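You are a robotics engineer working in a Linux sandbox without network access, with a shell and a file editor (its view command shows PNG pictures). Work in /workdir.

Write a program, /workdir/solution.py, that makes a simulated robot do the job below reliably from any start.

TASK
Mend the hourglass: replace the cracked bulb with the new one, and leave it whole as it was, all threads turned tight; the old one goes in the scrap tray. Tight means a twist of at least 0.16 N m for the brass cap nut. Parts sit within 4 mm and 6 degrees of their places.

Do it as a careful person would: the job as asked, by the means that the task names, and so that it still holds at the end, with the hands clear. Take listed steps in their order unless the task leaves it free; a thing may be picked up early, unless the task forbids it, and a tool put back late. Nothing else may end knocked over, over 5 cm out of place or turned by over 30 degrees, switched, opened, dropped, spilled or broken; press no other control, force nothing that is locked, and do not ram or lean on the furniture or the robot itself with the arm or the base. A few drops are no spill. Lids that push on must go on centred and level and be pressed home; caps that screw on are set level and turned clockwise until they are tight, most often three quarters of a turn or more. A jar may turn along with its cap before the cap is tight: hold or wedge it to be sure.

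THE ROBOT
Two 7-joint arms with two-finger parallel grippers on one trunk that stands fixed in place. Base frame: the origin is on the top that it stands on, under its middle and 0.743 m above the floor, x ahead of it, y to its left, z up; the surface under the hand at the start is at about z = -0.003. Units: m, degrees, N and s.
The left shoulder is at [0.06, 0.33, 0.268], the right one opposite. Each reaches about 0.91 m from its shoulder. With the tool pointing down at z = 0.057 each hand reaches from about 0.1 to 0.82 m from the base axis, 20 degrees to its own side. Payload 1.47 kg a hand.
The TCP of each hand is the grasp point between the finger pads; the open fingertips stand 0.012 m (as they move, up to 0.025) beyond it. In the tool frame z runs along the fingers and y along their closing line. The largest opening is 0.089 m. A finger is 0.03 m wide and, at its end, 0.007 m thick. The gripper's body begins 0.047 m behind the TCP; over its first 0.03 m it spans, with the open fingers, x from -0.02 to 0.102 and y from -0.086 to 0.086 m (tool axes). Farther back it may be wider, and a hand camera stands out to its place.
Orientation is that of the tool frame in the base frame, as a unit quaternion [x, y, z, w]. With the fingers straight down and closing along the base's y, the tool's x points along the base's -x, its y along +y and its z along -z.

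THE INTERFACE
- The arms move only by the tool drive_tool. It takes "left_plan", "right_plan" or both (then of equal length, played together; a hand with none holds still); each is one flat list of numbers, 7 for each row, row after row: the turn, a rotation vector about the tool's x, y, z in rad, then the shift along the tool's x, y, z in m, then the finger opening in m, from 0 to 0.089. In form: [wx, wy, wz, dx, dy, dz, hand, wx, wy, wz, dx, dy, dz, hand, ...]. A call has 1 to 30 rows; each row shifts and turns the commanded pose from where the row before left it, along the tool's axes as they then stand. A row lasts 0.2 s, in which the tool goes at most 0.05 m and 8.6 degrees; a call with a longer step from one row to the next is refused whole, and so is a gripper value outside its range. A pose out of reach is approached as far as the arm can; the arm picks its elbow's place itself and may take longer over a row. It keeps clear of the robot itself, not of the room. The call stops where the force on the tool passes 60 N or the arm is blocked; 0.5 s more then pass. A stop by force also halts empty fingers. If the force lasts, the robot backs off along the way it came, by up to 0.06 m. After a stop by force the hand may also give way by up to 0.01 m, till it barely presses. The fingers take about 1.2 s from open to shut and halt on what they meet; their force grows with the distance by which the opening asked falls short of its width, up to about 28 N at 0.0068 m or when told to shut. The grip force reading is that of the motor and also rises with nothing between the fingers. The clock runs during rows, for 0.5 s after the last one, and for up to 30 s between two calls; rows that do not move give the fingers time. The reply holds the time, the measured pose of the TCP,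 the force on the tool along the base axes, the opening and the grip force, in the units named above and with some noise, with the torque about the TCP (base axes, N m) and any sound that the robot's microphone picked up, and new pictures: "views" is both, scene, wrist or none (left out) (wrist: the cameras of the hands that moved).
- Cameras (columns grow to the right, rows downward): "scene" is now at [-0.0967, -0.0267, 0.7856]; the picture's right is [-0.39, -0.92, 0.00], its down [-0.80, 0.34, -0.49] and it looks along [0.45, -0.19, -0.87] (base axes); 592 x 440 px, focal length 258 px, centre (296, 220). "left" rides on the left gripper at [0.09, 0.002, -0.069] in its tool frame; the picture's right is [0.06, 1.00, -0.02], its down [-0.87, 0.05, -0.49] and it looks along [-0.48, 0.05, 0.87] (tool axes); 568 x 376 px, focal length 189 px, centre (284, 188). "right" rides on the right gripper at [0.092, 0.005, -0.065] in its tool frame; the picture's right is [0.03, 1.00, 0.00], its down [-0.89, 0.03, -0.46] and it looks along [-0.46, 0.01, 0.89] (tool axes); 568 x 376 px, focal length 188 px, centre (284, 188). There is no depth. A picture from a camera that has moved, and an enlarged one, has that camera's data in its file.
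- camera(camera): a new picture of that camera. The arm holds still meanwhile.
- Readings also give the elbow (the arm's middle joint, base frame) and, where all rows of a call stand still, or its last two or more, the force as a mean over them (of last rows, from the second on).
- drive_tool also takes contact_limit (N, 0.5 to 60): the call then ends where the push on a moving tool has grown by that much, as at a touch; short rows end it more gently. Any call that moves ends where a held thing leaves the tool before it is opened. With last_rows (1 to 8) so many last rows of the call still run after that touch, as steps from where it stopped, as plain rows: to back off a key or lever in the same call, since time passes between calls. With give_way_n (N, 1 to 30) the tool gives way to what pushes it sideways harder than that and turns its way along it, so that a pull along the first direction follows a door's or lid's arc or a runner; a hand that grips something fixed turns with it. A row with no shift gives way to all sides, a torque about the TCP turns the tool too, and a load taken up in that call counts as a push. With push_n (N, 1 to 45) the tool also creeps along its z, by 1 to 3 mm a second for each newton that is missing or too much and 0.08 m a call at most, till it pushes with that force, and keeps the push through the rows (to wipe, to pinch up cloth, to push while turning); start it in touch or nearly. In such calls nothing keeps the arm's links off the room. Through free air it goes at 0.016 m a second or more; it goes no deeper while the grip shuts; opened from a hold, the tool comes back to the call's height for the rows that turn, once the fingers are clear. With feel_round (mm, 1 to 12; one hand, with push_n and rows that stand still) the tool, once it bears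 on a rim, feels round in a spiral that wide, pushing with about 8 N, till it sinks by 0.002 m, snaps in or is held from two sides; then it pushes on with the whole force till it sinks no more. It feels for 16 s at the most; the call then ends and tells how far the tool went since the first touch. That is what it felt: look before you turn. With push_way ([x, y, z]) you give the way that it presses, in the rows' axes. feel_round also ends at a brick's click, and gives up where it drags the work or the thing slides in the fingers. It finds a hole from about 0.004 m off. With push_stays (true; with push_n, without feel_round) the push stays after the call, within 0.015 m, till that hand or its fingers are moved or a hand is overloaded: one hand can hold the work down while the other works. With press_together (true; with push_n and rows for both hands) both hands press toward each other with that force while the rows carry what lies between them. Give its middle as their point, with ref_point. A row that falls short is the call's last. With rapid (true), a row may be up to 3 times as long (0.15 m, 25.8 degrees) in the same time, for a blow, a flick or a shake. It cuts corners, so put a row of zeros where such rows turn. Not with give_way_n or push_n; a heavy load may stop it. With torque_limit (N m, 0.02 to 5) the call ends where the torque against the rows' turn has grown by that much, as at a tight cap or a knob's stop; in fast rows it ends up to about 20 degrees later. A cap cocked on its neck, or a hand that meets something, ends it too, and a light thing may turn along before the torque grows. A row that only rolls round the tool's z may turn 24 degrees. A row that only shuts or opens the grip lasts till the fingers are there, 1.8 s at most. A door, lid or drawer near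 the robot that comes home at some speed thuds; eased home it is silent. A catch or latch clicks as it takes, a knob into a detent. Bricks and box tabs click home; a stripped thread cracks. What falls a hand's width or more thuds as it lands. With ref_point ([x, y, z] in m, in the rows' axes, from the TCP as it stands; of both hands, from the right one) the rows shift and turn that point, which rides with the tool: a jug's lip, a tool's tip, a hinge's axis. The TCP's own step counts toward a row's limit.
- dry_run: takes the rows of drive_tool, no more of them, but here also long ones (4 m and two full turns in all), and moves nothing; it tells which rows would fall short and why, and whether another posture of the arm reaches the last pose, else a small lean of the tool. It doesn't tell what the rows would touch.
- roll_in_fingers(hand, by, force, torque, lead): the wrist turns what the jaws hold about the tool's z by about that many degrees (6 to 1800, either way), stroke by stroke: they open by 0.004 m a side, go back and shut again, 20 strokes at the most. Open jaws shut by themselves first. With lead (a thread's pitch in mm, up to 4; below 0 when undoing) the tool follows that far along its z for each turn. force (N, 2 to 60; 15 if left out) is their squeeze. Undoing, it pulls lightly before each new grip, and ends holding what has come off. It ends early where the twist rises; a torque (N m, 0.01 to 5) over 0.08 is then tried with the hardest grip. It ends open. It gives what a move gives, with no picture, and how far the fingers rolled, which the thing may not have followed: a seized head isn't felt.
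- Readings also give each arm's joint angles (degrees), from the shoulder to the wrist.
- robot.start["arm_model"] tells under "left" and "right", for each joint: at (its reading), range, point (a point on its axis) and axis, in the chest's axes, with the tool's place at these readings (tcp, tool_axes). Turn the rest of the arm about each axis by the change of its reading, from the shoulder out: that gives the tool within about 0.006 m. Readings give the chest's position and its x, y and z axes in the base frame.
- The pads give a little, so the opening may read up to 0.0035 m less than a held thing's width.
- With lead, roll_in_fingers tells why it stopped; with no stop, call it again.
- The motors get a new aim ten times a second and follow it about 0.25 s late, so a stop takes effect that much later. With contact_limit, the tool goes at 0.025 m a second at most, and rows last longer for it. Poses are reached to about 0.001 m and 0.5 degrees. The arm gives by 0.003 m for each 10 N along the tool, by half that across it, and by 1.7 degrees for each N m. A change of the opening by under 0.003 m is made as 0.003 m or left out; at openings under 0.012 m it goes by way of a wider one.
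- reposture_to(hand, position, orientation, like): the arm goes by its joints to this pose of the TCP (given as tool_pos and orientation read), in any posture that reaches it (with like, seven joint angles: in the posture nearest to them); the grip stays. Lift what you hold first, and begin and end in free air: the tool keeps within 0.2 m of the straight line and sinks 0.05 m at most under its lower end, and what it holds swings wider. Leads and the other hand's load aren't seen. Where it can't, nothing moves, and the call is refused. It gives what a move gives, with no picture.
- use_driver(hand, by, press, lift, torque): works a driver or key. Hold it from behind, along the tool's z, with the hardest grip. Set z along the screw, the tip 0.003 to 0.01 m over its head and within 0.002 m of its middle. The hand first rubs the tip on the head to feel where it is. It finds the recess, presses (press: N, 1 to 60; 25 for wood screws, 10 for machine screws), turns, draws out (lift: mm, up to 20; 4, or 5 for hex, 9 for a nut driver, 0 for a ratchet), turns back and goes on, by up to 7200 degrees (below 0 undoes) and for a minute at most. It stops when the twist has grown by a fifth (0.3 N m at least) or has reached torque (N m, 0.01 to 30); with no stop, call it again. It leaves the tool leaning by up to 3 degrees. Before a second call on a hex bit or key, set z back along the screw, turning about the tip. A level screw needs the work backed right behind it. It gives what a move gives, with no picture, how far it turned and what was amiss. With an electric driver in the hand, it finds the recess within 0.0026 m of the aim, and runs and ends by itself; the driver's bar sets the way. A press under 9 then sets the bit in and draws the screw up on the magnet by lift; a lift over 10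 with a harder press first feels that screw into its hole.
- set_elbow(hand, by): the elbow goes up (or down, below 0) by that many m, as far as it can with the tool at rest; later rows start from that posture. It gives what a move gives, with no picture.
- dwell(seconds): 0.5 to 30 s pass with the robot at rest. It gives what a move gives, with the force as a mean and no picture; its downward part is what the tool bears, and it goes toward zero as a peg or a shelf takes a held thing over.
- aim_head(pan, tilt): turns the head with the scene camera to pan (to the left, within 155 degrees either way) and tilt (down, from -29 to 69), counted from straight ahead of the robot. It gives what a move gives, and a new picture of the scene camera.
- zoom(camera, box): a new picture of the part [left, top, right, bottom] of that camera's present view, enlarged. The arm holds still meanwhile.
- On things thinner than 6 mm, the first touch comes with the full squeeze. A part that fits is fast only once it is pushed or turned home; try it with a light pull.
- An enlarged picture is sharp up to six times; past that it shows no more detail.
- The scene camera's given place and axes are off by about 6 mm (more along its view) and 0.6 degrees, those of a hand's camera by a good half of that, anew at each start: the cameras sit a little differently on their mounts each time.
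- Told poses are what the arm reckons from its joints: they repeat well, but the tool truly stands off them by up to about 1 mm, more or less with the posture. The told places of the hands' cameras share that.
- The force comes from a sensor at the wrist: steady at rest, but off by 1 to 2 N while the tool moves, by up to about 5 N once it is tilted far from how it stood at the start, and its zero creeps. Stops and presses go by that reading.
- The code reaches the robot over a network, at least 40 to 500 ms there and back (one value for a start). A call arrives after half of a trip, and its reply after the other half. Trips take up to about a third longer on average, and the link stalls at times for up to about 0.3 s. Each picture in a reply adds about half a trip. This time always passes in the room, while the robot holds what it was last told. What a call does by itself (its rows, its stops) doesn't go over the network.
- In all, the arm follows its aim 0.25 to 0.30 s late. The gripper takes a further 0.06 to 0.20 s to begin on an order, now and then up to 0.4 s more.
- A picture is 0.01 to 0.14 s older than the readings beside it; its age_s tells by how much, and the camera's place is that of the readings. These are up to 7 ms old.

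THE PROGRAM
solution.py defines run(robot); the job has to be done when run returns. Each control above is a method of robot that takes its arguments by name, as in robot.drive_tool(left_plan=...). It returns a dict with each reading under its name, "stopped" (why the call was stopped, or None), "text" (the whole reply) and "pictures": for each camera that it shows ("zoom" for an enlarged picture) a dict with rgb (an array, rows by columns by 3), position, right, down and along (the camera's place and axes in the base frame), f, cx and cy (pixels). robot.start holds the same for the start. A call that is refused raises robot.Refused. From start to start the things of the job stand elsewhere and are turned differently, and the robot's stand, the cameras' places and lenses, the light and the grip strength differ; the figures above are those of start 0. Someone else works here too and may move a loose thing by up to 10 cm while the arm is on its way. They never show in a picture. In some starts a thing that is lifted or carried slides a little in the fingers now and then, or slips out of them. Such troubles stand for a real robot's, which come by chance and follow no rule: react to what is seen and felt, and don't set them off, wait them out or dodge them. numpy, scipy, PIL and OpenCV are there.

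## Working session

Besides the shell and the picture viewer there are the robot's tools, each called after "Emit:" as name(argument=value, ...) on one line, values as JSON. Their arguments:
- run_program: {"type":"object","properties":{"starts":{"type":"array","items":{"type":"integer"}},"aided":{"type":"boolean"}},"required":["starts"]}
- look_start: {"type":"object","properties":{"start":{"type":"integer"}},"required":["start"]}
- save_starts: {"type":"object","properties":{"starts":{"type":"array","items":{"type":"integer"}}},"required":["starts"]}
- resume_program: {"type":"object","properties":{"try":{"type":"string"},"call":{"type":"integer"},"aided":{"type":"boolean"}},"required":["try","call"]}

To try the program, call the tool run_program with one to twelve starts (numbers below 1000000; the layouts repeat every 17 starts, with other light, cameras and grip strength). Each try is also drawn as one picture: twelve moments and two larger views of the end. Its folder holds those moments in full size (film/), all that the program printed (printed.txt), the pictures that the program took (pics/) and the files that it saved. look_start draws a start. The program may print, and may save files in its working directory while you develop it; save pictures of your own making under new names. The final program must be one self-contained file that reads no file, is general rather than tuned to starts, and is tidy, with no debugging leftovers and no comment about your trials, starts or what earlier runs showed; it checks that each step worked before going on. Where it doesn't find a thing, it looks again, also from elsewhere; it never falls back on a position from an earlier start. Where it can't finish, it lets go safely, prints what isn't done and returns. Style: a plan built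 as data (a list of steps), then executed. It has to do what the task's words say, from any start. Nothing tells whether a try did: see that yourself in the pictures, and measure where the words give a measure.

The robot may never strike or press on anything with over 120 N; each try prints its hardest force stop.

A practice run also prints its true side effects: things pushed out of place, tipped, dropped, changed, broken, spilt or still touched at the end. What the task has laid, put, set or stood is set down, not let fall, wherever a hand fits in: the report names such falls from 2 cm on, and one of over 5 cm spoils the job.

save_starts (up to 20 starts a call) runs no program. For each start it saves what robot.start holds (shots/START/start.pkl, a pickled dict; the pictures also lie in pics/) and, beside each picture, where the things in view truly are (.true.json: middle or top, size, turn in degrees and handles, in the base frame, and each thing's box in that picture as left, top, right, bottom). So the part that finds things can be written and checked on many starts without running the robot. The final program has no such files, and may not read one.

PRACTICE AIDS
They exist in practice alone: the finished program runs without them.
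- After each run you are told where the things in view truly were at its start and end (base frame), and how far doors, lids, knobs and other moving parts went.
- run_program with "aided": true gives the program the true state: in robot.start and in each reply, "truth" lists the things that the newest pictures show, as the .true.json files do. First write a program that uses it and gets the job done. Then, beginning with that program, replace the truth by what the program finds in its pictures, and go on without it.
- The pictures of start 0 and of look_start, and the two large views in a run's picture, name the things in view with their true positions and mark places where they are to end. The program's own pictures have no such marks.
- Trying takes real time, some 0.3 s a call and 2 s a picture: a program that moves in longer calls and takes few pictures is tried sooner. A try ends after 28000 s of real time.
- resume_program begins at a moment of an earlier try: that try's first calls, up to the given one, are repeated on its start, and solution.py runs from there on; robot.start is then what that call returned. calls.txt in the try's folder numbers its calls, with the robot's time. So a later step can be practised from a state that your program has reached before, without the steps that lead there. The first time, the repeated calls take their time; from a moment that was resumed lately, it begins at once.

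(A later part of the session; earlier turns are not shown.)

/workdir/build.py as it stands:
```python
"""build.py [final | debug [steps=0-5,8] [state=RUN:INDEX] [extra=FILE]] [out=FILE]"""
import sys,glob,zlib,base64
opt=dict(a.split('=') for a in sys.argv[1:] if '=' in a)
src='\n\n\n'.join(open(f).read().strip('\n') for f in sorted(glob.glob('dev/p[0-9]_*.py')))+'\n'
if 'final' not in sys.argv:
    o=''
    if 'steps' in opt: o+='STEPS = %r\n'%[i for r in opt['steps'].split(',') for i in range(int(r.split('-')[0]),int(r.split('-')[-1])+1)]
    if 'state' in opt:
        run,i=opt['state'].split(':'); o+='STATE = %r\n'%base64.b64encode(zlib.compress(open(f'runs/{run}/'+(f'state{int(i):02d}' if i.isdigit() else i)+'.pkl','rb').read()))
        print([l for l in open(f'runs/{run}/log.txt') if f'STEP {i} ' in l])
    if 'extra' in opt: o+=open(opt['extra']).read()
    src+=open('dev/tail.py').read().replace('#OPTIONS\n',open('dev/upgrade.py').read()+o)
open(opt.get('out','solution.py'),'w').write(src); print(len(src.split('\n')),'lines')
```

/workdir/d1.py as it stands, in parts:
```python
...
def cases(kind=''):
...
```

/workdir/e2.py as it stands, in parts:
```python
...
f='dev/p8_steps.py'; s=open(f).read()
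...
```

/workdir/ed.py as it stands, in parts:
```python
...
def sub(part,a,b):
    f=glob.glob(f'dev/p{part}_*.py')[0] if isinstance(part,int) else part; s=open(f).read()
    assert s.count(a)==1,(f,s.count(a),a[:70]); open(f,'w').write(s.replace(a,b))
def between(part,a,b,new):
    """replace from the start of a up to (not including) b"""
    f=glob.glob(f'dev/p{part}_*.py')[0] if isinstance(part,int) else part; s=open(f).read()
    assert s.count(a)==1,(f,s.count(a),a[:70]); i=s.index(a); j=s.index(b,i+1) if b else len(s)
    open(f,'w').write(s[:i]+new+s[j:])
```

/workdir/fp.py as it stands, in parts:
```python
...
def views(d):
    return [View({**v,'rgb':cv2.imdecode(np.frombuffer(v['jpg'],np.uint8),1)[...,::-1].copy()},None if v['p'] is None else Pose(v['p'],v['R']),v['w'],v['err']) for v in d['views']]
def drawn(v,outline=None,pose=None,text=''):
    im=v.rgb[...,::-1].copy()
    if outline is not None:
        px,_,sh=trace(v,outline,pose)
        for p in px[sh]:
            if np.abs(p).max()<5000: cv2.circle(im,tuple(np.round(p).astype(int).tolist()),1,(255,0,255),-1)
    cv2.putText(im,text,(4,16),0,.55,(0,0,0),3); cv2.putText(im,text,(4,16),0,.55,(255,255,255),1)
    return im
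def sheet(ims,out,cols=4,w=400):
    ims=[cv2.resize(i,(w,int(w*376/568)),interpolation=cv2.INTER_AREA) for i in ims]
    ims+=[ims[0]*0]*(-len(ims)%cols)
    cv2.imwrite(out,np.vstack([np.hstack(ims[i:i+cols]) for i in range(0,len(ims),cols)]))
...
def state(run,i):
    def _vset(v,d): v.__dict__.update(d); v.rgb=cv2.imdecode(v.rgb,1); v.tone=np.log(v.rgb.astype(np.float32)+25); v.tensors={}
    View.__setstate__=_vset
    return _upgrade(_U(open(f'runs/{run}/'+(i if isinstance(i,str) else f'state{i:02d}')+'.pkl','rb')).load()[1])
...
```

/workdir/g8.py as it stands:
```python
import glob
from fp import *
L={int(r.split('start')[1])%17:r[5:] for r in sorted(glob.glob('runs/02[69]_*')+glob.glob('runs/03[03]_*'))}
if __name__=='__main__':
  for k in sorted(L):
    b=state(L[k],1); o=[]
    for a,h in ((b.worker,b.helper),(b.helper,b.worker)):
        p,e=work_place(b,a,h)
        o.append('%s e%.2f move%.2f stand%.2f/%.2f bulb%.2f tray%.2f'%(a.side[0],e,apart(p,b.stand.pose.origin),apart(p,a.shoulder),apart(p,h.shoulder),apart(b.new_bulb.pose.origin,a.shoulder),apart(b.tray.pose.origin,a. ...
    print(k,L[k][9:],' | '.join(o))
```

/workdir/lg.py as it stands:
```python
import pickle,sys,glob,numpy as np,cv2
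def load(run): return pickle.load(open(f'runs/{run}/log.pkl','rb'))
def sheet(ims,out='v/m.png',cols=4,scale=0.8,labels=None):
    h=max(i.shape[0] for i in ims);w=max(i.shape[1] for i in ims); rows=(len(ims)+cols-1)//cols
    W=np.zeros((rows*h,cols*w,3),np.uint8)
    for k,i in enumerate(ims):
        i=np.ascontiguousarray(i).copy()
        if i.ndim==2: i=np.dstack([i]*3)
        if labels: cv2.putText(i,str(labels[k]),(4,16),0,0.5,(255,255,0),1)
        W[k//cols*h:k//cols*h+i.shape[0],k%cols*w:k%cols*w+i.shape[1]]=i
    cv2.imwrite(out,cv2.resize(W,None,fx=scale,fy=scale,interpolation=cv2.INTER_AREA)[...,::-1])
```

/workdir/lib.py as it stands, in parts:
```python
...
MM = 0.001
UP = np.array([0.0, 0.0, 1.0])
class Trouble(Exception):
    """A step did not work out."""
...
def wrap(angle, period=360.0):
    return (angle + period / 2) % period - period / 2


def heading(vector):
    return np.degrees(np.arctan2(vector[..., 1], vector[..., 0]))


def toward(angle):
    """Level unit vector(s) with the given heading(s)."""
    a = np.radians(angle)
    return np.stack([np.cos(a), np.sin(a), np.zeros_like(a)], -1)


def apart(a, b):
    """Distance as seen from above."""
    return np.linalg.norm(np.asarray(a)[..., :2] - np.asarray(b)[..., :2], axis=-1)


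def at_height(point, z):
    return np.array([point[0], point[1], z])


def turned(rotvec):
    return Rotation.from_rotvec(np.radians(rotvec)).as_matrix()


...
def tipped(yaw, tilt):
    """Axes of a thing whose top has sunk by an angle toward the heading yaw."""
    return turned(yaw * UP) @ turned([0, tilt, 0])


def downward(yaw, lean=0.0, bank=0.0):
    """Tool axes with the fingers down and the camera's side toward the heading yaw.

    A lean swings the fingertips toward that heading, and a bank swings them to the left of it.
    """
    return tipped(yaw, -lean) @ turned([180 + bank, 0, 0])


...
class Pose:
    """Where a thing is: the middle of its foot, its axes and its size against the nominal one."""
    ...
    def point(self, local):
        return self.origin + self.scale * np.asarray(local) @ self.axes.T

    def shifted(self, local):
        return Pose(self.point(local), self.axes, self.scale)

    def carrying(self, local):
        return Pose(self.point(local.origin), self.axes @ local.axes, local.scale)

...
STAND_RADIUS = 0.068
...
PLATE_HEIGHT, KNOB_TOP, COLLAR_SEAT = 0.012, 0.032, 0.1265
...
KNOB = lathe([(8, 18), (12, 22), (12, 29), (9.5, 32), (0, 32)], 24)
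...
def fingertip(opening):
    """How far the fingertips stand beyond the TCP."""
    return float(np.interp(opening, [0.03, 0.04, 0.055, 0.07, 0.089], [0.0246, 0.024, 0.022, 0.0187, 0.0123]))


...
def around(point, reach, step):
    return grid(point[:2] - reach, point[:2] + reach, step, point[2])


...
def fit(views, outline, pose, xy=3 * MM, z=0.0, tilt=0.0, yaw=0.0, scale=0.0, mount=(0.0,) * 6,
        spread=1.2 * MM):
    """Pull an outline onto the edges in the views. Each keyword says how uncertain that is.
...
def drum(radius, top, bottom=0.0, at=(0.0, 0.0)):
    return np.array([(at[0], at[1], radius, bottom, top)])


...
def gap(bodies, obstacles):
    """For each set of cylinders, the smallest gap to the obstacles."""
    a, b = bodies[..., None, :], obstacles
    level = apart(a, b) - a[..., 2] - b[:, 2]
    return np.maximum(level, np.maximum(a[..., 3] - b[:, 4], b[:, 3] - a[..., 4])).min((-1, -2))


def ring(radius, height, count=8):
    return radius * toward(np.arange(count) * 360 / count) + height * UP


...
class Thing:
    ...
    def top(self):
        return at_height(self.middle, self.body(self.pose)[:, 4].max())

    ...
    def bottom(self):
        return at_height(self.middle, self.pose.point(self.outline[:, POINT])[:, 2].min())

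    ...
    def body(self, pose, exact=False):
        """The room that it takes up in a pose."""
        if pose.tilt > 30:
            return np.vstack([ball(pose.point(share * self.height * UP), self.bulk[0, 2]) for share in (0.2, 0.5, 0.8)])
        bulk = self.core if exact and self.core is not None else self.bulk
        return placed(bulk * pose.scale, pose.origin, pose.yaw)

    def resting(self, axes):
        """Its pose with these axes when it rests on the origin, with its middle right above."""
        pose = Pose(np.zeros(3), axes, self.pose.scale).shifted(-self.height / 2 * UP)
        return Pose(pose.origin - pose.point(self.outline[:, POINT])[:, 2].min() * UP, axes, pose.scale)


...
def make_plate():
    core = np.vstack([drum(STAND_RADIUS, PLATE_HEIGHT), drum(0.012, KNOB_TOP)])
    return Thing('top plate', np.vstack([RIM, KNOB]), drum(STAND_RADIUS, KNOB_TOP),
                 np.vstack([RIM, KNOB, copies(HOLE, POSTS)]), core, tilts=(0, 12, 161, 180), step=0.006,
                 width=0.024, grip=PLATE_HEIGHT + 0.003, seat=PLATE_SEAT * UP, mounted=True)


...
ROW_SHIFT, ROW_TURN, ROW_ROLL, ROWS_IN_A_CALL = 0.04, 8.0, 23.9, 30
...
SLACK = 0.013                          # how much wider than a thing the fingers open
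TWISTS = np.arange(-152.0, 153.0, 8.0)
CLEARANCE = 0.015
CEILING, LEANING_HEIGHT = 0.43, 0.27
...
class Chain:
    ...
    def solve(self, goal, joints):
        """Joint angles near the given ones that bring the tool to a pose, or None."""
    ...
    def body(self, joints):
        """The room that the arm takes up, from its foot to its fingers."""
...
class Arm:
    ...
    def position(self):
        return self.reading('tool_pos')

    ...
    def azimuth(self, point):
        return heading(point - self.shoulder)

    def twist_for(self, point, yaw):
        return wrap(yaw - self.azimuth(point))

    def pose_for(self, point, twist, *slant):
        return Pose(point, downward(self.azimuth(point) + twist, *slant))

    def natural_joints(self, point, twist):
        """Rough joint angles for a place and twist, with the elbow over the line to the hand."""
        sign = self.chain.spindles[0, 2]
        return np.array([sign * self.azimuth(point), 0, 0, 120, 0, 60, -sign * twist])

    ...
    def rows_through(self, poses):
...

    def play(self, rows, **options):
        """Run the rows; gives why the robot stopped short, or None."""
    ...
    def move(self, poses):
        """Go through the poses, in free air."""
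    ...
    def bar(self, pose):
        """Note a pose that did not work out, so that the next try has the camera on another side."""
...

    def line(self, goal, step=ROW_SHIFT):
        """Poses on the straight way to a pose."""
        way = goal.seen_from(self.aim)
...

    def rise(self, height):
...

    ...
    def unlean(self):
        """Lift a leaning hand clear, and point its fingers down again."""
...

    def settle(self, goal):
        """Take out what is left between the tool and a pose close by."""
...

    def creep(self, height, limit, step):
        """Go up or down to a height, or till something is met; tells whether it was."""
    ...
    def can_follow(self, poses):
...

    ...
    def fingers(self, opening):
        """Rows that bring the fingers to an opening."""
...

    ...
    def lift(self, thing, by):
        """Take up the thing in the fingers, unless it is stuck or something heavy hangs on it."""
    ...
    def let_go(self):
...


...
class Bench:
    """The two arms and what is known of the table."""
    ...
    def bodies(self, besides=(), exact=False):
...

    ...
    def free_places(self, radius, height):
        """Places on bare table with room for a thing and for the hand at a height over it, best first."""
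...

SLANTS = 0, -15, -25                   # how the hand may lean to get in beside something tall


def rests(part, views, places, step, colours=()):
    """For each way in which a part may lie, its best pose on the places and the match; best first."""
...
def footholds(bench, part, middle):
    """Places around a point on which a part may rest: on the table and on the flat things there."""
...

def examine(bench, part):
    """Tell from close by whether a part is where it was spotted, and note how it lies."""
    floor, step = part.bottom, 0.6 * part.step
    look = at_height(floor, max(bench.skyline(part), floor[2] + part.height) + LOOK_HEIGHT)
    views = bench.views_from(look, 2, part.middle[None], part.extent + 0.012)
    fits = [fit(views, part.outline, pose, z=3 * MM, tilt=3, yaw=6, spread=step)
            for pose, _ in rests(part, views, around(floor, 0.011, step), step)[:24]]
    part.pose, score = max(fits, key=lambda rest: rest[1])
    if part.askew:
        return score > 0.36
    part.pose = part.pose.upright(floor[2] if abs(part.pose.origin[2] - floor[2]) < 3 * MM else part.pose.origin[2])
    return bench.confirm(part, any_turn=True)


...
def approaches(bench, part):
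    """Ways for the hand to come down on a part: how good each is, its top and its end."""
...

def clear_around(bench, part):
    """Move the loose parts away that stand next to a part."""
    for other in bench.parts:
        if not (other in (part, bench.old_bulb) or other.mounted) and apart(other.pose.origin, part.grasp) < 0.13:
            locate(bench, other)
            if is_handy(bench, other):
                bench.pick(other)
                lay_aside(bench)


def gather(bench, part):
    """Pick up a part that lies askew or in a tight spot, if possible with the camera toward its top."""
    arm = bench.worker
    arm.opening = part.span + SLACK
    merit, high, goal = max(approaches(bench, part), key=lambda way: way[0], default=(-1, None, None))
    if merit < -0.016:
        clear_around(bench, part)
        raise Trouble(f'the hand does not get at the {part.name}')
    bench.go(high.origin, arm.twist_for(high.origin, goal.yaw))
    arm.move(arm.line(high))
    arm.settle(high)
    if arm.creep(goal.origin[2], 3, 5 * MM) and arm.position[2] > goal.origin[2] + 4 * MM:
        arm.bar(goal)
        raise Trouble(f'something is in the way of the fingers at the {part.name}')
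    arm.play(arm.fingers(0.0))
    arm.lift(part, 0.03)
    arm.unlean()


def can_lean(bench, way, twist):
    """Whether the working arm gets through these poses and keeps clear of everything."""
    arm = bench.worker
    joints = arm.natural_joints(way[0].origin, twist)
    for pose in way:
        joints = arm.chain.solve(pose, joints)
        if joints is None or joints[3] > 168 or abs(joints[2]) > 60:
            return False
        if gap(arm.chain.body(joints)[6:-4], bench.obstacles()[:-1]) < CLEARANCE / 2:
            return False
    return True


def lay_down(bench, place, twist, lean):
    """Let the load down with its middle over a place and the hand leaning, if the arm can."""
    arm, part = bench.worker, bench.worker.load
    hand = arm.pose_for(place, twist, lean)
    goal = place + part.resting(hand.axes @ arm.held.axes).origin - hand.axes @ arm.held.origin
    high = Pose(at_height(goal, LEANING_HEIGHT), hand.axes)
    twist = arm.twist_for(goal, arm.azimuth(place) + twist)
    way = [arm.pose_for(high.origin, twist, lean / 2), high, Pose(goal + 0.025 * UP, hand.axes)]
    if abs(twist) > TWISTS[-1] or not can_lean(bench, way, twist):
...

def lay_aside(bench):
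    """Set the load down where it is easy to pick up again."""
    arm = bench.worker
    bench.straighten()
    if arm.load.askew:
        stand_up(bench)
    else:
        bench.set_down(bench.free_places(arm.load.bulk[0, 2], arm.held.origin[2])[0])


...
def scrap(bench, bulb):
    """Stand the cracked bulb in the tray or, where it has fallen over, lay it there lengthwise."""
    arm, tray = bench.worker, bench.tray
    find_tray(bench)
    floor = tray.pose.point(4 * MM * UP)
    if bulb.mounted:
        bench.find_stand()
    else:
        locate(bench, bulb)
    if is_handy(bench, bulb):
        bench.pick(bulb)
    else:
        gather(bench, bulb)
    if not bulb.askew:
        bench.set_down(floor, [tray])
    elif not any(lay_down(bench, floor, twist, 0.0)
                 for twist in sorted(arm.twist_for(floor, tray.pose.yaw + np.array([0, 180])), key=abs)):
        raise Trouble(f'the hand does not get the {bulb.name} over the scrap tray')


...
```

```bash
cd /workdir && cat > d9.py <<'E'
from d1 import *
import pickle,os
ims=[]
for r,name,d,close,t in cases('plate'):
    if not close: continue
    c=np.array(t['centre'])
    b=state(r,'drop%d'%d['n']); part=b.things[name]; vs=views(d); last=part.pose.origin; part.pose.scale=b.home.scale
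    places=footholds(b,part,last); places=places[apart(places,c)<.04]
    part.pose,s=rests(part,vs,places,part.step)[0]
    vs=views(close); floor,step=part.bottom,.6*part.step
    R=[fit(vs,part.outline,p,z=3*MM,tilt=3,yaw=6,spread=step) for p,_ in rests(part,vs,around(floor,.011,step),step)[:24]]
    R.sort(key=lambda f:-f[1]); o=[]; seen=set()
    for p,s in R:
        if round(p.tilt/10) in seen: continue
        seen.add(round(p.tilt/10)); part.pose=p
        o.append('%.2f t%.0f b%.0f knob %.2f'%(s,p.tilt,1e3*(part.bottom[2]-b.table),fit(vs,KNOB,p,xy=.5*MM)[1]))
    print(r[9:],'t%d floor %.0f|'%(t['tilt'],1e3*(floor[2]-b.table)),' | '.join(o[:4]))
    if t['tilt']>10: ims+=[drawn(v,part.outline,R[0][0]) for v in vs]
sheet(ims,'v/f.png',4)
E
python d9.py; cat /tmp/g9.txt
```

```text
0 t180 floor -0| 0.65 t0 b19 knob 0.05 | 0.56 t180 b-3 knob 0.05 | 0.29 t170 b1 knob 0.05 | 0.23 t163 b2 knob 0.06
1 t14 floor 0| 0.66 t14 b-0 knob 0.71 | 0.48 t15 b-2 knob 0.40 | 0.44 t163 b-7 knob 0.11 | 0.32 t5 b10 knob 0.72
3 t0 floor 0| 0.73 t0 b-1 knob 0.57 | 0.44 t5 b-1 knob 0.22 | 0.30 t163 b-3 knob 0.09
5 t180 floor 0| 0.67 t0 b20 knob 0.04 | 0.65 t180 b-2 knob 0.05 | 0.22 t165 b-1 knob 0.05 | 0.20 t163 b-1 knob 0.04
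7 t0 floor 0| 0.66 t0 b-0 knob 0.47 | 0.41 t6 b-1 knob 0.21 | 0.30 t163 b-0 knob 0.10
10 t0 floor 0| 0.66 t0 b-1 knob 0.54 | 0.36 t8 b-0 knob 0.25 | 0.28 t163 b0 knob 0.14
11 t0 floor 0| 0.64 t0 b-1 knob 0.47 | 0.40 t7 b-2 knob 0.22 | 0.28 t162 b0 knob 0.16
12 t0 floor 179| 0.68 t0 b178 knob 0.51 | 0.40 t7 b177 knob 0.18 | 0.30 t162 b177 knob 0.11
14 t0 floor 0| 0.64 t1 b-1 knob 0.50 | 0.46 t5 b-2 knob 0.35 | 0.24 t161 b-3 knob 0.11
15 t180 floor 0| 0.62 t180 b-3 knob 0.08 | 0.61 t0 b20 knob 0.07 | 0.26 t166 b-2 knob 0.09
0 stand-37 stand-19
1 stand-30 stand-19 stand-17 stand-21 stand-25 leafl-27 stand-25 stand-18
2
3
4
5
6
7
8
9
10
11
12
13
14 stand-17
15 stand-16
16 stand-21 stand-21 stand-23 stand-27 stand-26 stand-26 stand-32 stand-18 stand-27 stand-16
[0.347 0.043 0.   ]
```

View /workdir/v/f.png

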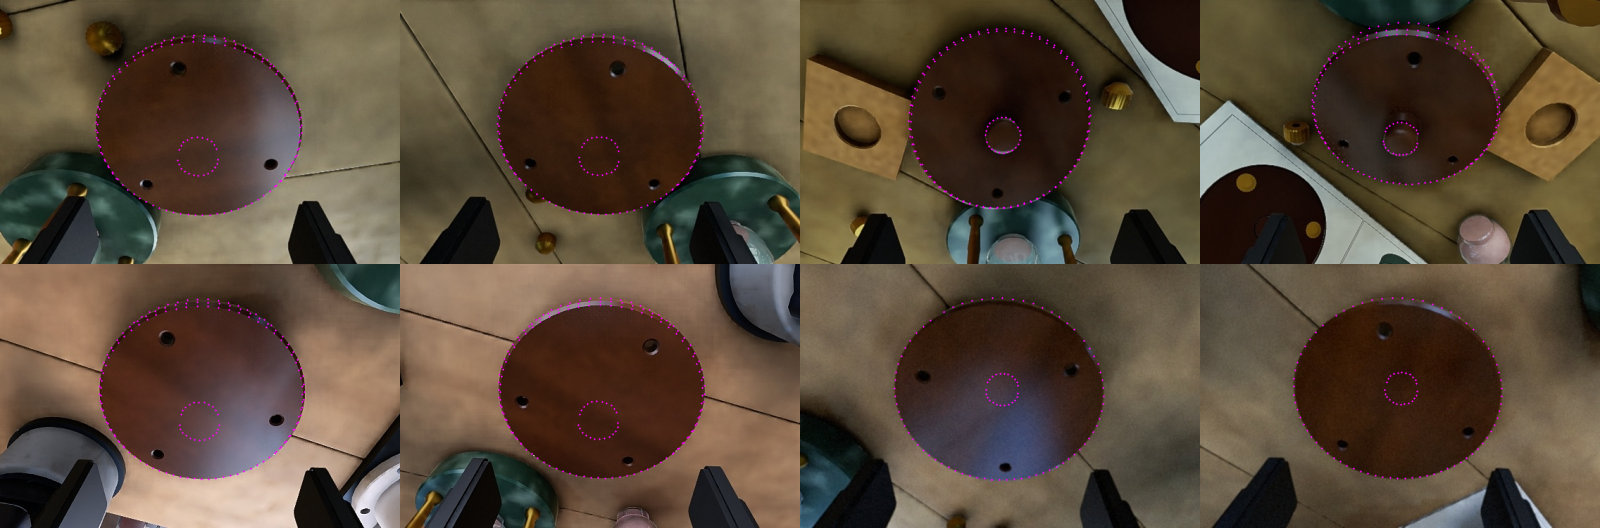

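```bash
cd /workdir && cat dev/upgrade.py; cat ed.py; ls runs/015_start0/*.pkl runs/015_start5/drop* runs/015_start15/drop*; grep DROP runs/015_start{0,5,15}/log.txt; cat mock.py; cat l3.sh
```

```text
def _upgrade(b):
    fresh = [make_leaflet(), make_tray(), make_stand(), make_cork_rest(), make_plant(), make_plate(), make_collar(), make_bulb('cracked bulb', True), make_bulb('new bulb', False), *(make_nut(n, p) for n, p in zip(NUT_NAMES, POSTS))]
    for f in fresh:
        t = b.things[f.name]; old = dict(t.__dict__)
        t.__dict__.update({**f.__dict__, **{k: old[k] for k in ('sizes', 'mounted', 'rise', 'pose')}, 'lost': old.get('lost', old.get('dropped'))})
    b.worker.barred, b.helper.barred = [], []
    if b.stand.pose: b.place_stand(b.stand.pose)
    return b
import glob
def sub(part,a,b):
    f=glob.glob(f'dev/p{part}_*.py')[0] if isinstance(part,int) else part; s=open(f).read()
    assert s.count(a)==1,(f,s.count(a),a[:70]); open(f,'w').write(s.replace(a,b))
def between(part,a,b,new):
    """replace from the start of a up to (not including) b"""
    f=glob.glob(f'dev/p{part}_*.py')[0] if isinstance(part,int) else part; s=open(f).read()
    assert s.count(a)==1,(f,s.count(a),a[:70]); i=s.index(a); j=s.index(b,i+1) if b else len(s)
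    open(f,'w').write(s[:i]+new+s[j:])
runs/015_start0/drop127.pkl
runs/015_start0/drop178.pkl
runs/015_start0/drop200.pkl
runs/015_start0/drop224.pkl
runs/015_start0/drop250.pkl
runs/015_start0/drop279.pkl
runs/015_start0/drop76.pkl
runs/015_start0/fits.pkl
runs/015_start0/state00.pkl
runs/015_start0/state01.pkl
runs/015_start0/state02.pkl
runs/015_start0/state03.pkl
runs/015_start0/state04.pkl
runs/015_start0/state05.pkl
runs/015_start0/state06.pkl
runs/015_start0/state07.pkl
runs/015_start0/state08.pkl
runs/015_start0/state09.pkl
runs/015_start0/state10.pkl
runs/015_start15/drop131.pkl
runs/015_start15/drop179.pkl
runs/015_start15/drop202.pkl
runs/015_start15/drop223.pkl
runs/015_start15/drop250.pkl
runs/015_start15/drop278.pkl
runs/015_start15/drop79.pkl
runs/015_start5/drop103.pkl
runs/015_start5/drop157.pkl
runs/015_start5/drop216.pkl
runs/015_start5/drop238.pkl
runs/015_start5/drop261.pkl
runs/015_start5/drop283.pkl
runs/015_start5/drop312.pkl
runs/015_start0/log.txt:  76  157.9 DROP first cap nut from [ 0.4561 -0.5102  0.2127] to [0.41, -0.538, 0.007] tilt 86 d 0.054 stand 0.163
runs/015_start0/log.txt: 127  270.1 DROP second cap nut from [ 0.4711 -0.4641  0.1351] to [0.467, -0.468, 0.005] tilt 0 d 0.006 stand 0.167
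runs/015_start0/log.txt: 178  380.4 DROP third cap nut from [ 0.4846 -0.4041  0.214 ] to [0.481, -0.397, 0.005] tilt 0 d 0.008 stand 0.172
runs/015_start0/log.txt: 200  417.4 DROP top plate from [ 0.3034 -0.5341  0.2038] to [0.397, -0.524, 0.013] tilt 180 d 0.094 stand 0.145
runs/015_start0/log.txt: 224  454.4 DROP cork collar from [ 0.2288 -0.5846  0.2033] to [0.204, -0.514, 0.002] tilt 0 d 0.075 stand 0.150
runs/015_start0/log.txt: 250  512.1 DROP cracked bulb from [0.3198 0.0527 0.1966] to [0.246, -0.039, 0.029] tilt 81 d 0.118 stand 0.374
runs/015_start0/log.txt: 279  559.3 DROP new bulb from [ 0.3442 -0.3183  0.2025] to [0.437, -0.357, 0.022] tilt 90 d 0.101 stand 0.137
runs/015_start5/log.txt: 103  204.2 DROP first cap nut from [ 0.3733 -0.0625  0.2096] to [0.361, -0.108, 0.002] tilt 180 d 0.047 stand 0.124
runs/015_start5/log.txt: 157  317.8 DROP second cap nut from [ 0.3804 -0.0284  0.2088] to [0.473, -0.077, 0.003] tilt 90 d 0.105 stand 0.234
runs/015_start5/log.txt: 216  439.6 DROP third cap nut from [ 0.3801 -0.0298  0.2084] to [0.411, -0.05, 0.003] tilt 90 d 0.037 stand 0.202
runs/015_start5/log.txt: 238  473.4 DROP top plate from [ 0.1951 -0.0242  0.1984] to [0.113, -0.105, 0.009] tilt 180 d 0.115 stand 0.176
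runs/015_start5/log.txt: 261  509.1 DROP cork collar from [0.224  0.0229 0.1983] to [0.16, -0.204, -0.001] tilt 180 d 0.236 stand 0.107
runs/015_start5/log.txt: 283  552.9 DROP cracked bulb from [0.3086 0.2905 0.1228] to [0.313, 0.276, 0.022] tilt 90 d 0.015 stand 0.470
runs/015_start15/log.txt:  79  159.1 DROP first cap nut from [ 0.2752 -0.1963  0.2214] to [0.303, -0.219, 0.005] tilt 90 d 0.036 stand 0.213
runs/015_start15/log.txt: 131  268.1 DROP second cap nut from [ 0.2409 -0.0727  0.2207] to [0.19, -0.005, 0.186] tilt 0 d 0.085 stand 0.032
runs/015_start15/log.txt: 179  371.7 DROP third cap nut from [ 0.3056 -0.1499  0.2192] to [0.278, -0.173, 0.004] tilt 137 d 0.036 stand 0.163
runs/015_start15/log.txt: 202  408.7 DROP top plate from [ 0.3743 -0.0488  0.2222] to [0.424, -0.073, 0.012] tilt 180 d 0.055 stand 0.218
runs/015_start15/log.txt: 223  446.9 DROP cork collar from [0.3304 0.0338 0.2091] to [0.306, 0.16, 0.001] tilt 180 d 0.129 stand 0.208
runs/015_start15/log.txt: 250  496.9 DROP cracked bulb from [ 0.2404 -0.0017  0.2195] to [0.125, -0.007, 0.038] tilt 111 d 0.115 stand 0.088
runs/015_start15/log.txt: 278  541.0 DROP new bulb from [0.1459 0.0942 0.1186] to [0.144, 0.097, 0.067] tilt 0 d 0.003 stand 0.140
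import sys,pickle,time,numpy as np,lib
from lib import *
from lg import load
import glob,json
RUNS={int(r.split('start')[1]):r[5:] for r in sorted(glob.glob('runs/01[01]_start*'))}
class Robot:
    class Refused(Exception): pass
    def __init__(s,n):
        s.start=pickle.load(open(f'shots/{n}/start.pkl','rb')); s.r=dict(s.start); s.L=load(RUNS[n]); s.t=0; s.calls=0; s.pics=0
        s.ch={k:Chain(s.r['arm_model'][k],s.r['chest position']) for k in('left','right')}
    def rep(s,**k): s.calls+=1; return {**s.r,'stopped':None,'text':'',**k}
    def pic(s,side):
        tag='s0scene' if side=='scene' else 's1' if s.r[side+'_joint angles'][0]>10 else 's0'; s.pics+=1
        c=[c for c in s.L if c['tag']==tag and (side=='scene' or c['side']==side)][0]
        return c
    def camera(s,camera): return s.rep(pictures={camera:s.pic(camera) if s.calls>1 else s.start['pictures'][camera]})
    def aim_head(s,**k): return s.rep(pictures={'scene':s.pic('scene')})
    def zoom(s,camera,box):
        assert 0<=box[0]<box[2]<=568 and 0<=box[1]<box[3]<=376,box
        return s.rep(pictures={'zoom':s.pic(camera)})
    def dry_run(s,**k): return s.rep()
    def put(s,side,p,q):
        s.r[side+'_tool_pos']=p.origin; s.r[side+'_orientation']=Rotation.from_matrix(p.axes).as_quat(); s.r[side+'_joint angles']=q
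    def reposture_to(s,hand,position,like,orientation):
        s.put(hand,s.ch[hand].forward(np.array(like))[0],like); s.t+=3.5; return s.rep()
    def drive_tool(s,**k):
        side='left' if 'left_plan' in k else 'right'; rows=np.reshape(k[side+'_plan'],(-1,7)); assert 0<len(rows)<=30
        p=Pose(np.array(s.r[side+'_tool_pos']),Rotation.from_quat(s.r[side+'_orientation']).as_matrix()); q=np.array(s.r[side+'_joint angles'])
        for r in rows:
            w=np.degrees(r[:3]); assert np.linalg.norm(r[3:6])<=.05 and 0<=r[6]<=.089,r
            assert np.linalg.norm(w)<8.6 or (abs(w[2])<24 and np.abs(w[:2]).max()<1e-3 and np.abs(r[3:5]).max()<1e-5),(w,r)
            p=p.carrying(Pose(r[3:6],turned(w)))
        if p.tilt>179:
            a=B.worker if B.worker.side==side else B.helper; sg=s.ch[side].spindles[0,2]; q=np.array([sg*a.azimuth(p.origin),0,0,120,0,60,-sg*a.twist_for(p.origin,p.yaw)])
        q2=s.ch[side].solve(p,q)
        if q2 is None: print('   no IK',p.origin.round(3)); q2=q
        s.put(side,p,q2); s.t+=.8+.2*len(rows)
        if rows[-1,6]>0: s.r[side+'_width']=s.o=rows[-1,6]
        else: s.r[side+'_width']=s.o-.014
        s.r[side+'_force']=[0,0,k.get('push_n',0)]
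        if 'torque_limit' in k and CUR[0].rise<=0: return s.rep(stopped='torque')
        return s.rep()
creep0=Arm.creep
def creep(self,h,limit,step):
    f=sys._getframe(1).f_code.co_name; g=sys._getframe(2).f_code.co_name
    if f=='touch': creep0(self,h+.0186,limit,step); return True
    if f=='lower' and limit!=3: creep0(self,h+.012,limit,step); return True
    if f=='is_threaded' and (g=='start_nut' or CUR[0].rise<THREAD): return True
    return creep0(self,h,limit,step)
Arm.creep=creep; search0,fit0=lib.search,lib.fit
for n in map(int,sys.argv[1:]):
    R=Robot(n); B=Bench(R); lib.search,lib.fit=search0,fit0; out=[]
    for i,st in enumerate(PLAN):
        CUR=[B.things[st.thing]] if st.thing else []; t0=time.time()
        try: st.action(B,*CUR)
        except Trouble as e: print('   TROUBLE',st,e); break
        if i==0:
            import sv; T=sv.layout(n); h=T['hourglass stand']; out.append('views %d walls %s'%(len(B.overview),(B.fixtures[2:,1]+[5,-5]).round(2))+' err '+str([int(1e3*apart(B.things[k].pose.origin,sv.cen(T[m]))) if m in T and B.things[k].pose else None for k,m in (('stand','hourglass stand'),('new bulb','new bulb'),('scrap tray','scrap'),('cork rest','cork rest'))])+' %.0fs'%(time.time()-t0))
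            B.place_stand(Pose(np.array([*h['centre'][:2],-.003]),turned((h['yaw']+90)*UP),h['size'][0]/.136))
            lib.search=lambda v,o,p,*a,**k:(p,.9); lib.fit=lambda v,o,p,**k:(p,.9)
        if i==1: out.append('%s %s'%(B.worker.side,B.helper.rest[[0,2]]))
        if i==3: out.append('shift %s'%(B.stand.pose.origin-B.home.origin)[:2].round(2))
        if 8<=i<=12: B.worker.opening=CUR[0].span+SLACK; out.append("%d,%d:d%d,r%d"%(*(CUR[0].pose.origin[:2]*100),100*apart(CUR[0].pose.origin,B.stand.pose.origin),1000*B.twist_room(CUR[0].grasp,CUR).max()))
        if st.action is hold_stand: out.append('hold %d %s %.0fs'%(0,B.helper.reading('joint angles').round(),time.time()-t0))
        if i==3 or st.action is hold_stand: B.worker.opening=.033; out.append(str([int(np.ptp(stroke_range(B,k))) for k in B.nuts]))
    print(n%17,*out,'t%.0f calls %d pics %d'%(R.t,R.calls,R.pics))
#!/bin/bash
# events only
./l2.sh $1 ${2:-0} ${3:-9999} "${4:- \. [lr] }" | sed -E 's/ yaw [-0-9.]+//; s/ T [-0-9.]+//; s/ toolyaw.*//; s/ cap nut/ nut/; s/ s[01]?\.[0-9]+//' | cut -c1-${C:-130}
```

```bash
cd /workdir && python - <<'E'
from ed import *
sub(4,"tilts=(0, 12, 161, 180)","tilts=(0, 12, 180)")
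sub(7,"""SLANTS = 0, -15, -25                   # how the hand may lean to get in beside something tall
""","""SLANTS = 0, -15, -25                   # how the hand may lean to get in beside something tall
SCOOP_BANK, LAYING_BANK = 50, 66       # how far it banks to either side to turn the plate over
SCOOP = 0.035                          # how far the fingers go in around the plate's rim
""")
sub(7,"""def examine(bench, part):""",'''def right_way_up(views, pose):
    """The plate's rim looks alike from both sides, so let its knob tell which way up it lies."""
    both = pose, pose.carrying(Pose(PLATE_HEIGHT * UP, tipped(0, 180), pose.scale))
    upright, overturned = sorted(both, key=lambda way: way.tilt)
    return upright if fit(views, KNOB, upright, xy=0.5 * MM)[1] > 0.2 else overturned


def examine(bench, part):''')
sub(7,"""    part.pose, score = max(fits, key=lambda rest: rest[1])
""","""    pose, score = max(fits, key=lambda rest: rest[1])
    part.pose = right_way_up(views, pose) if part is bench.plate else pose
""")
sub(7,"""def clear_around(bench, part):""",'''def rim_approaches(bench, plate):
    """The same for the overturned plate: the hand ends banked beside it, aimed at its rim."""
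    arm, obstacles = bench.worker, bench.obstacles([plate], exact=True)
    for pinch, side in product(plate.pose.point(ring(STAND_RADIUS - 0.02, 0.009, 36)), (1, -1)):
        inward, bank = heading(plate.middle - pinch), SCOOP_BANK * side
        tips = Pose(at_height(pinch, max(pinch[2], bench.table + 0.023)), downward(inward - 90 * side, 0, bank))
        goal = tips.shifted(-(fingertip(plate.span) + SCOOP) * UP)
        high = Pose(at_height(goal.origin, LEANING_HEIGHT), goal.axes)
        points = np.vstack([np.linspace(high.origin, goal.origin, 12), goal.point(SCOOP * UP)])
        twists = arm.twist_for(points, goal.yaw)
        misfit = 2 * (tips.origin[2] - pinch[2]) + 2e-5 * abs(arm.twist_for(pinch, inward))
        if can_lean(bench, goal.origin, twists[0], (0, bank)):
            yield min(arm.room(points, twists, obstacles, 0, bank).min(), 0.02) - misfit, high, goal


def scoop(arm, plate, start):
    """Get a finger under the rim of the overturned plate, and tip the plate up with it."""
    under = start.shifted(SCOOP * UP)
    raised = Pose(under.origin + 0.016 * toward(heading(start.axes[:, 2])) + 0.024 * UP, start.axes)
    arm.settle(start)
    if any(arm.play(arm.rows_through(arm.line(pose, 4 * MM)), contact_limit=6) for pose in (under, raised)):
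        arm.bar(start)
        arm.move(arm.line(start, 4 * MM))
        raise Trouble(f'the finger does not get under the {plate.name}')
    hanging = turned([90 * np.sign(start.axes[2, 1]), 0, 0])
    plate.pose = raised.carrying(Pose((plate.pose.scale * STAND_RADIUS + 5 * MM) * UP, hanging, plate.pose.scale))


def clear_around(bench, part):''')
between(7,"def gather(bench, part):","def lay_aside(bench):",'''def gather(bench, part):
    """Pick up a part that lies askew or in a tight spot, if possible with the camera toward its top."""
    arm, overturned = bench.worker, part is bench.plate and part.pose.tilt > 90
    arm.opening = part.span + SLACK
    ways = rim_approaches(bench, part) if overturned else approaches(bench, part)
    merit, high, goal = max(ways, key=lambda way: way[0], default=(-1, None, None))
    if merit < -0.016:
        clear_around(bench, part)
        raise Trouble(f'the hand does not get at the {part.name}')
    bench.go(high.origin, arm.twist_for(high.origin, goal.yaw))
    arm.move(arm.line(high))
    arm.settle(high)
    if arm.creep(goal.origin[2], 3, 5 * MM) and arm.position[2] > goal.origin[2] + 4 * MM:
        arm.bar(goal)
        raise Trouble(f'something is in the way of the fingers at the {part.name}')
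    if overturned:
        scoop(arm, part, goal)
    arm.play(arm.fingers(0.0))
    arm.lift(part, 0.03)
    arm.unlean()


def can_lean(bench, point, twist, slant):
    """Whether the working arm can slant its hand over a point and come down to it, clear of everything."""
    arm, high = bench.worker, at_height(point, LEANING_HEIGHT)
    joints = arm.natural_joints(high, twist)
    for place, share in ((high, 0.5), (high, 1), (point, 1)):
        joints = arm.chain.solve(arm.pose_for(place, twist, *share * np.array(slant)), joints)
        if joints is None or joints[3] > 168 or abs(joints[2]) > 60:
            return False
        if gap(arm.chain.body(joints)[6:-4], bench.obstacles()[:-1]) < CLEARANCE / 2:
            return False
    return abs(twist) <= TWISTS[-1]


def shed_plate(bench, bank):
    """Draw the lower finger out from under the plate, turning it so steep that the rim slides down."""
    arm = bench.worker
    arm.play(arm.fingers(0.045))
    tip = fingertip(arm.opening) * UP
    back = at_height(arm.aim.point(tip + 0.05 * UP), bench.table + 0.025)
    arm.move(arm.line(Pose(back, downward(arm.aim.yaw, 0, 0.4 * bank)).shifted(-tip), 4 * MM))


def lay_down(bench, place, twist, slant=(0.0, 0.0), clearance=-np.inf):
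    """Let the load down with its middle over a place and the hand leaning or banked, if the arm can."""
    arm, part, obstacles = bench.worker, bench.worker.load, bench.obstacles()
    hand = arm.pose_for(place, twist, *slant)
    goal = place + part.resting(hand.axes @ arm.held.axes).origin - hand.axes @ arm.held.origin
    high, low = (Pose(at_height(goal, z), hand.axes) for z in (LEANING_HEIGHT, goal[2] + 0.025))
    twist = arm.twist_for(goal, arm.azimuth(place) + twist)
    room = min(arm.room(goal, twist, obstacles, *slant), arm.room(high.origin, twist, obstacles))
    if room < clearance or not can_lean(bench, low.origin, twist, slant):
        return False
    bench.go(high.origin, twist)
    if not arm.can_follow([high, Pose(goal, hand.axes)]):
        return False
    for pose in (high, low):
        arm.move(arm.line(pose, ROW_SHIFT / 2))
    arm.creep(goal[2] - 0.015, 2.5, 1.5 * MM)
    arm.let_go()
    part.lost = True
    if slant[1]:
        shed_plate(bench, slant[1])
    arm.creep(arm.position[2] + 0.05, 8, 5 * MM)
    arm.unlean()
    arm.rise(LEANING_HEIGHT)
    return True


def stand_up(bench):
    """Set the load down in the open, with the hand slanting so that it comes as near upright as may be."""
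    arm, part = bench.worker, bench.worker.load
    axis = arm.held.axes[:, 2]
    grip = (fingertip(part.span) * UP - arm.held.origin) @ axis
    lean = min(wrap(np.degrees(np.arctan2(axis[0], -axis[2])) - 20) + 20, 95 if part.grip > 0.09 else 50)
    bank, twists = 0.0, (70, -70, 100, -100, 35, -35, 0)
    if part is bench.plate and abs(axis[1]) > 0.9:
        lean, bank = 0.0, -LAYING_BANK * np.sign(axis[1])
    elif lean < -45 or grip < part.grip - 0.04 or abs(axis[1]) * grip > 0.02:    # it needs a better hold first
        lean, twists = 0.0, (100, -100, 130, -130)
    places = bench.free_places(part.extent + 0.01, part.grip + fingertip(0.0))[:200:8]
    ways = product((((lean, bank), CLEARANCE), ((0.0, bank / 2), -np.inf)), places, twists)
    if not any(lay_down(bench, place, twist, *manner) for manner, place, twist in ways):
        raise Trouble(f'there is no room to lay the {part.name} down')


''')
sub(8,"lay_down(bench, floor, twist, 0.0)","lay_down(bench, floor, twist)")
E
python build.py final out=lib.py
cat > g10.py <<'E'
import os; os.environ['OMP_NUM_THREADS']='1'
from fp import *
import lib,time
from g8 import L
rng=np.random.default_rng(0); R=[]
class Done(Exception): pass
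def go(self,p,t): raise Done(p,t,sys._getframe(1).f_locals['slant'])
import sys
Bench.go=go
for k in sorted(L):
    b=state(L[k],17); p=b.plate; a=p.pose.origin; arm=b.worker; arm.opening=p.span+SLACK; o=[]; t0=time.time()
    for _ in range(6):
        rest=p.resting(tipped(0,180)); obs=b.bodies([p],True)
        c=a+rng.uniform(0,.5)*(b.stand.pose.origin-a); d=rng.normal(0,.06,3)*[1,1,0]
        G=around(at_height(c+d,b.table),.12,.005); G=G[np.argsort(apart(G,c+d)+.5*apart(G,c))]
        for g in G:
            p.pose=Pose(g+rest.origin,rest.axes,rest.scale)
            if gap(drum(.07,.03,at=g),obs)>0: break
        m=max((w[0] for w in rim_approaches(b,p)),default=-1); o.append('%d'%(1e3*m)); R.append(m)
    t1=time.time()
    for sg in (1,-1):
        arm.load=p; arm.held=Pose(.073*UP,turned([90*sg,0,0]),p.pose.scale)
        try: stand_up(b)
        except Done as e: o.append('| %s tw%d b%d'%(e.args[0][:2].round(2),e.args[1],e.args[2][1]))
        except Trouble as e: o.append('| none')
    print(k,*o,'%.1fs %.1fs'%((t1-t0)/6,(time.time()-t1)/2))
print(np.mean(np.array(R)<0))
E
python g10.py
```

```text
2151 lines
0 17 17 18 18 17 18 | [ 0.37 -0.57] tw-26 b66 | [ 0.4 -0.5] tw67 b-33 0.4s 0.4s
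1 -1000 -1000 -72 -22 16 -22 | [0.45 0.23] tw-26 b66 | [0.45 0.31] tw67 b-33 0.6s 0.3s
2 12 8 11 10 -4 -78 | [0.46 0.35] tw-26 b66 | [0.42 0.57] tw-98 b-66 0.5s 0.4s
3 -8 19 19 19 8 -41 | [0.3  0.09] tw-24 b66 | [0.37 0.05] tw-72 b-33 0.6s 0.6s
4 16 17 16 16 16 17 | [ 0.39 -0.1 ] tw7 b66 | [0.42 0.  ] tw67 b-33 0.5s 0.4s
5 11 3 17 18 18 19 | [0.46 0.35] tw-26 b66 | [0.45 0.52] tw-98 b-66 0.5s 0.5s
6 17 17 17 17 16 17 | [0.15 0.68] tw74 b66 | [0.1  0.67] tw-73 b-33 0.4s 0.3s
7 13 14 18 8 9 18 | [ 0.43 -0.13] tw7 b66 | [ 0.46 -0.03] tw68 b-33 0.5s 0.3s
8 -58 16 -73 -69 6 -54 | [ 0.43 -0.01] tw-67 b66 | [ 0.45 -0.  ] tw101 b-33 0.5s 0.4s
9 0 1 16 15 15 -3 | [0.4  0.17] tw-25 b66 | [0.46 0.36] tw-10 b-66 0.5s 0.4s
10 -50 -50 -52 -49 -54 19 | [0.26 0.63] tw74 b66 | [0.07 0.62] tw-14 b-66 0.4s 0.3s
11 17 17 17 18 18 17 | [0.32 0.62] tw73 b66 | [0.38 0.62] tw-72 b-33 0.5s 0.4s
12 19 17 17 15 7 19 | [0.22 0.65] tw73 b66 | [0.04 0.61] tw-14 b-66 0.5s 0.5s
13 16 16 -1 16 -6 17 | [0.39 0.44] tw74 b66 | [0.36 0.47] tw-73 b-33 0.4s 0.2s
14 15 -9 15 16 15 -36 | [ 0.34 -0.  ] tw-27 b66 | [0.39 0.06] tw67 b-33 0.4s 0.5s
15 17 17 17 -65 17 17 | [ 0.34 -0.08] tw8 b66 | [ 0.27 -0.14] tw67 b-33 0.4s 0.4s
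16 14 -17 -69 -48 -1000 -1000 | [0.45 0.4 ] tw98 b66 | [0.01 0.61] tw-15 b-66 0.5s 0.2s
0.28431372549019607
```

```bash
cd /workdir && cat > g11.py <<'E'
from fp import *
from g8 import L
b=state(L[6],17); arm=b.worker; print(arm.side,arm.chain.low,arm.chain.high)
for bank in (50,-50,66,-66):
  for r in (.25,.33,.41,.5,.58):
    o=''
    for rel in range(-180,180,15):
        tw=wrap(rel-90*np.sign(bank)); p=at_height(arm.shoulder,.06)+r*toward(0.); high=at_height(p,.27)
        j=arm.natural_joints(high,tw); c='.'
        for place,share in ((high,.5),(high,1),(p,1)):
            j=arm.chain.solve(arm.pose_for(place,tw,0,share*bank),j)
            if j is None: c='N'; break
            if j[3]>168: c='4'; break
            if abs(j[2])>60: c='3'; break
        if c=='.' and abs(tw)>152: c='t'
        o+=c+('|' if rel in(-105,-15,75) else '')
    print(bank,r,o,sep='\t')
E
python g11.py
```

```text
left [-167. -108. -167.    5. -167.  -87. -167.] [167. 110. 167. 173. 167. 170. 167.]
50	0.25	.....t|33N4NN|NNN4N.|......
50	0.33	.....t|333N4N|NN44..|......
50	0.41	.....t|33N333|433...|......
50	0.5	NNN..t|NNN333|.3....|....NN
50	0.58	NNNNNt|3NNNN3|......|..NNNN
-50	0.25	......|..N4NN|NNN4N3|tt....
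-50	0.33	......|...44N|NN4N33|tt....
-50	0.41	......|....33|4333N3|tt....
-50	0.5	NNN...|.....3|.333NN|tt..NN
-50	0.58	NNNNN.|......|.3NNNN|ttNNNN
66	0.25	.....t|334N44|444N43|......
66	0.33	.....t|3334NN|NNN43.|......
66	0.41	.....t|33334N|NN3...|......
66	0.5	NNN..t|NNNNN3|.3....|....NN
66	0.58	NNNNNt|3NNNNN|......|..NNNN
-66	0.25	......|.34N44|444N43|tt....
-66	0.33	......|..34NN|NNN433|tt....
-66	0.41	......|....3N|NN4333|tt....
-66	0.5	NNN...|.....3|.3NNNN|tt..NN
-66	0.58	NNNNN.|......|.NNNNN|ttNNNN
```

```bash
cd /workdir && cat > g12.py <<'E'
from fp import *
from g8 import L
for k in (6,4):
  b=state(L[k],17); arm=b.worker; p=b.plate
  for sg in (1,-1):
    arm.load=p; arm.held=Pose(.073*UP,turned([90*sg,0,0]),p.pose.scale); slant=(0,66*sg); obstacles=b.obstacles()
    for place in b.free_places(p.extent + 0.01, p.grip + fingertip(0.0))[:200:40]:
        o=[]
        for twist in (70,-70,100,-100,35,-35,0):
            hand = arm.pose_for(place, twist, *slant)
            goal = place + p.resting(hand.axes @ arm.held.axes).origin - hand.axes @ arm.held.origin
            tw = arm.twist_for(goal, arm.azimuth(place) + twist)
            o.append('%d/%d/%d'%(1e3*arm.room(goal, tw, obstacles, *slant),1e3*arm.room(at_height(goal,.27), tw, obstacles),can_lean(b,goal+.025*UP,tw,slant)))
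        print(k,sg,place[:2],'z%.3f'%goal[2],*o)
E
python g12.py
```

```text
6 1 [0.11  0.615] z0.049 51/101/1 38/74/0 55/101/1 51/66/0 47/101/1 10/66/0 3/77/1
6 1 [0.365 0.015] z0.049 -4/13/0 -21/-17/0 -2/11/0 -5/-1/0 1/35/1 1/-2/0 1/34/1
6 1 [0.365 0.645] z0.049 -5/96/0 -17/29/0 -4/101/0 -17/42/0 -8/61/0 -13/29/0 -8/30/0
6 1 [ 0.17  -0.045] z0.049 2/44/0 -8/-36/0 1/37/0 -36/-42/0 2/40/0 -21/-1/0 0/24/0
6 1 [ 0.365 -0.075] z0.049 -4/42/0 1/33/0 -4/37/0 1/37/0 -4/42/0 5/58/0 5/85/0
6 -1 [0.11  0.615] z0.049 -182/74/0 -182/101/1 -182/66/0 -182/101/1 -99/101/0 -179/101/1 2/101/1
6 -1 [0.335 0.06 ] z0.049 -182/-19/0 -166/0/0 -182/-42/0 -169/12/0 -135/12/0 -151/-6/0 -151/11/0
6 -1 [0.41 0.6 ] z0.049 -182/29/0 -182/66/0 -182/16/0 -70/47/0 -39/65/1 -182/78/1 -182/78/1
6 -1 [ 0.215 -0.12 ] z0.049 -182/5/0 -172/37/0 -182/12/0 -182/19/0 -135/27/1 -169/76/0 -149/66/0
6 -1 [ 0.38 -0.06] z0.049 -161/13/0 -169/44/0 -182/34/0 -169/41/0 -151/9/0 -148/17/0 -151/-1/0
4 1 [ 0.44  -0.045] z0.053 -9/-9/0 -9/-23/0 7/-5/0 13/0/0 15/14/0 8/-17/0 18/16/1
4 1 [ 0.425 -0.015] z0.053 20/20/0 -11/-37/0 27/28/0 18/-9/0 21/20/0 -19/-40/0 18/-10/1
4 1 [0.38  0.135] z0.053 7/8/0 1/25/0 -19/-15/0 4/48/0 10/2/1 -15/-10/0 -18/-21/0
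4 1 [0.35 0.15] z0.053 9/12/0 1/34/0 -5/12/0 0/58/0 10/-11/0 4/-4/0 -27/-25/0
4 1 [0.38  0.075] z0.053 2/7/0 0/-22/0 6/10/0 2/6/0 0/-26/1 -27/-43/0 -33/-43/0
4 -1 [ 0.44  -0.045] z0.053 -135/9/0 -166/0/0 -169/-18/0 -166/-10/0 -147/12/0 -108/20/0 -147/12/0
4 -1 [0.125 0.645] z0.053 -187/96/0 -187/96/0 -187/89/0 -187/96/0 -86/96/0 -187/103/1 -58/102/1
4 -1 [0.455 0.63 ] z0.053 -168/39/0 -187/47/0 -187/16/0 -113/26/0 -91/59/1 -187/63/0 -187/67/1
4 -1 [0.41 0.  ] z0.053 -181/-5/0 -166/38/0 -187/-38/0 -166/37/0 -135/12/0 -139/10/0 -147/-6/0
4 -1 [0.335 0.15 ] z0.053 -187/62/0 -147/12/0 -187/40/0 -166/12/1 -83/61/0 -147/12/0 -147/24/0
```

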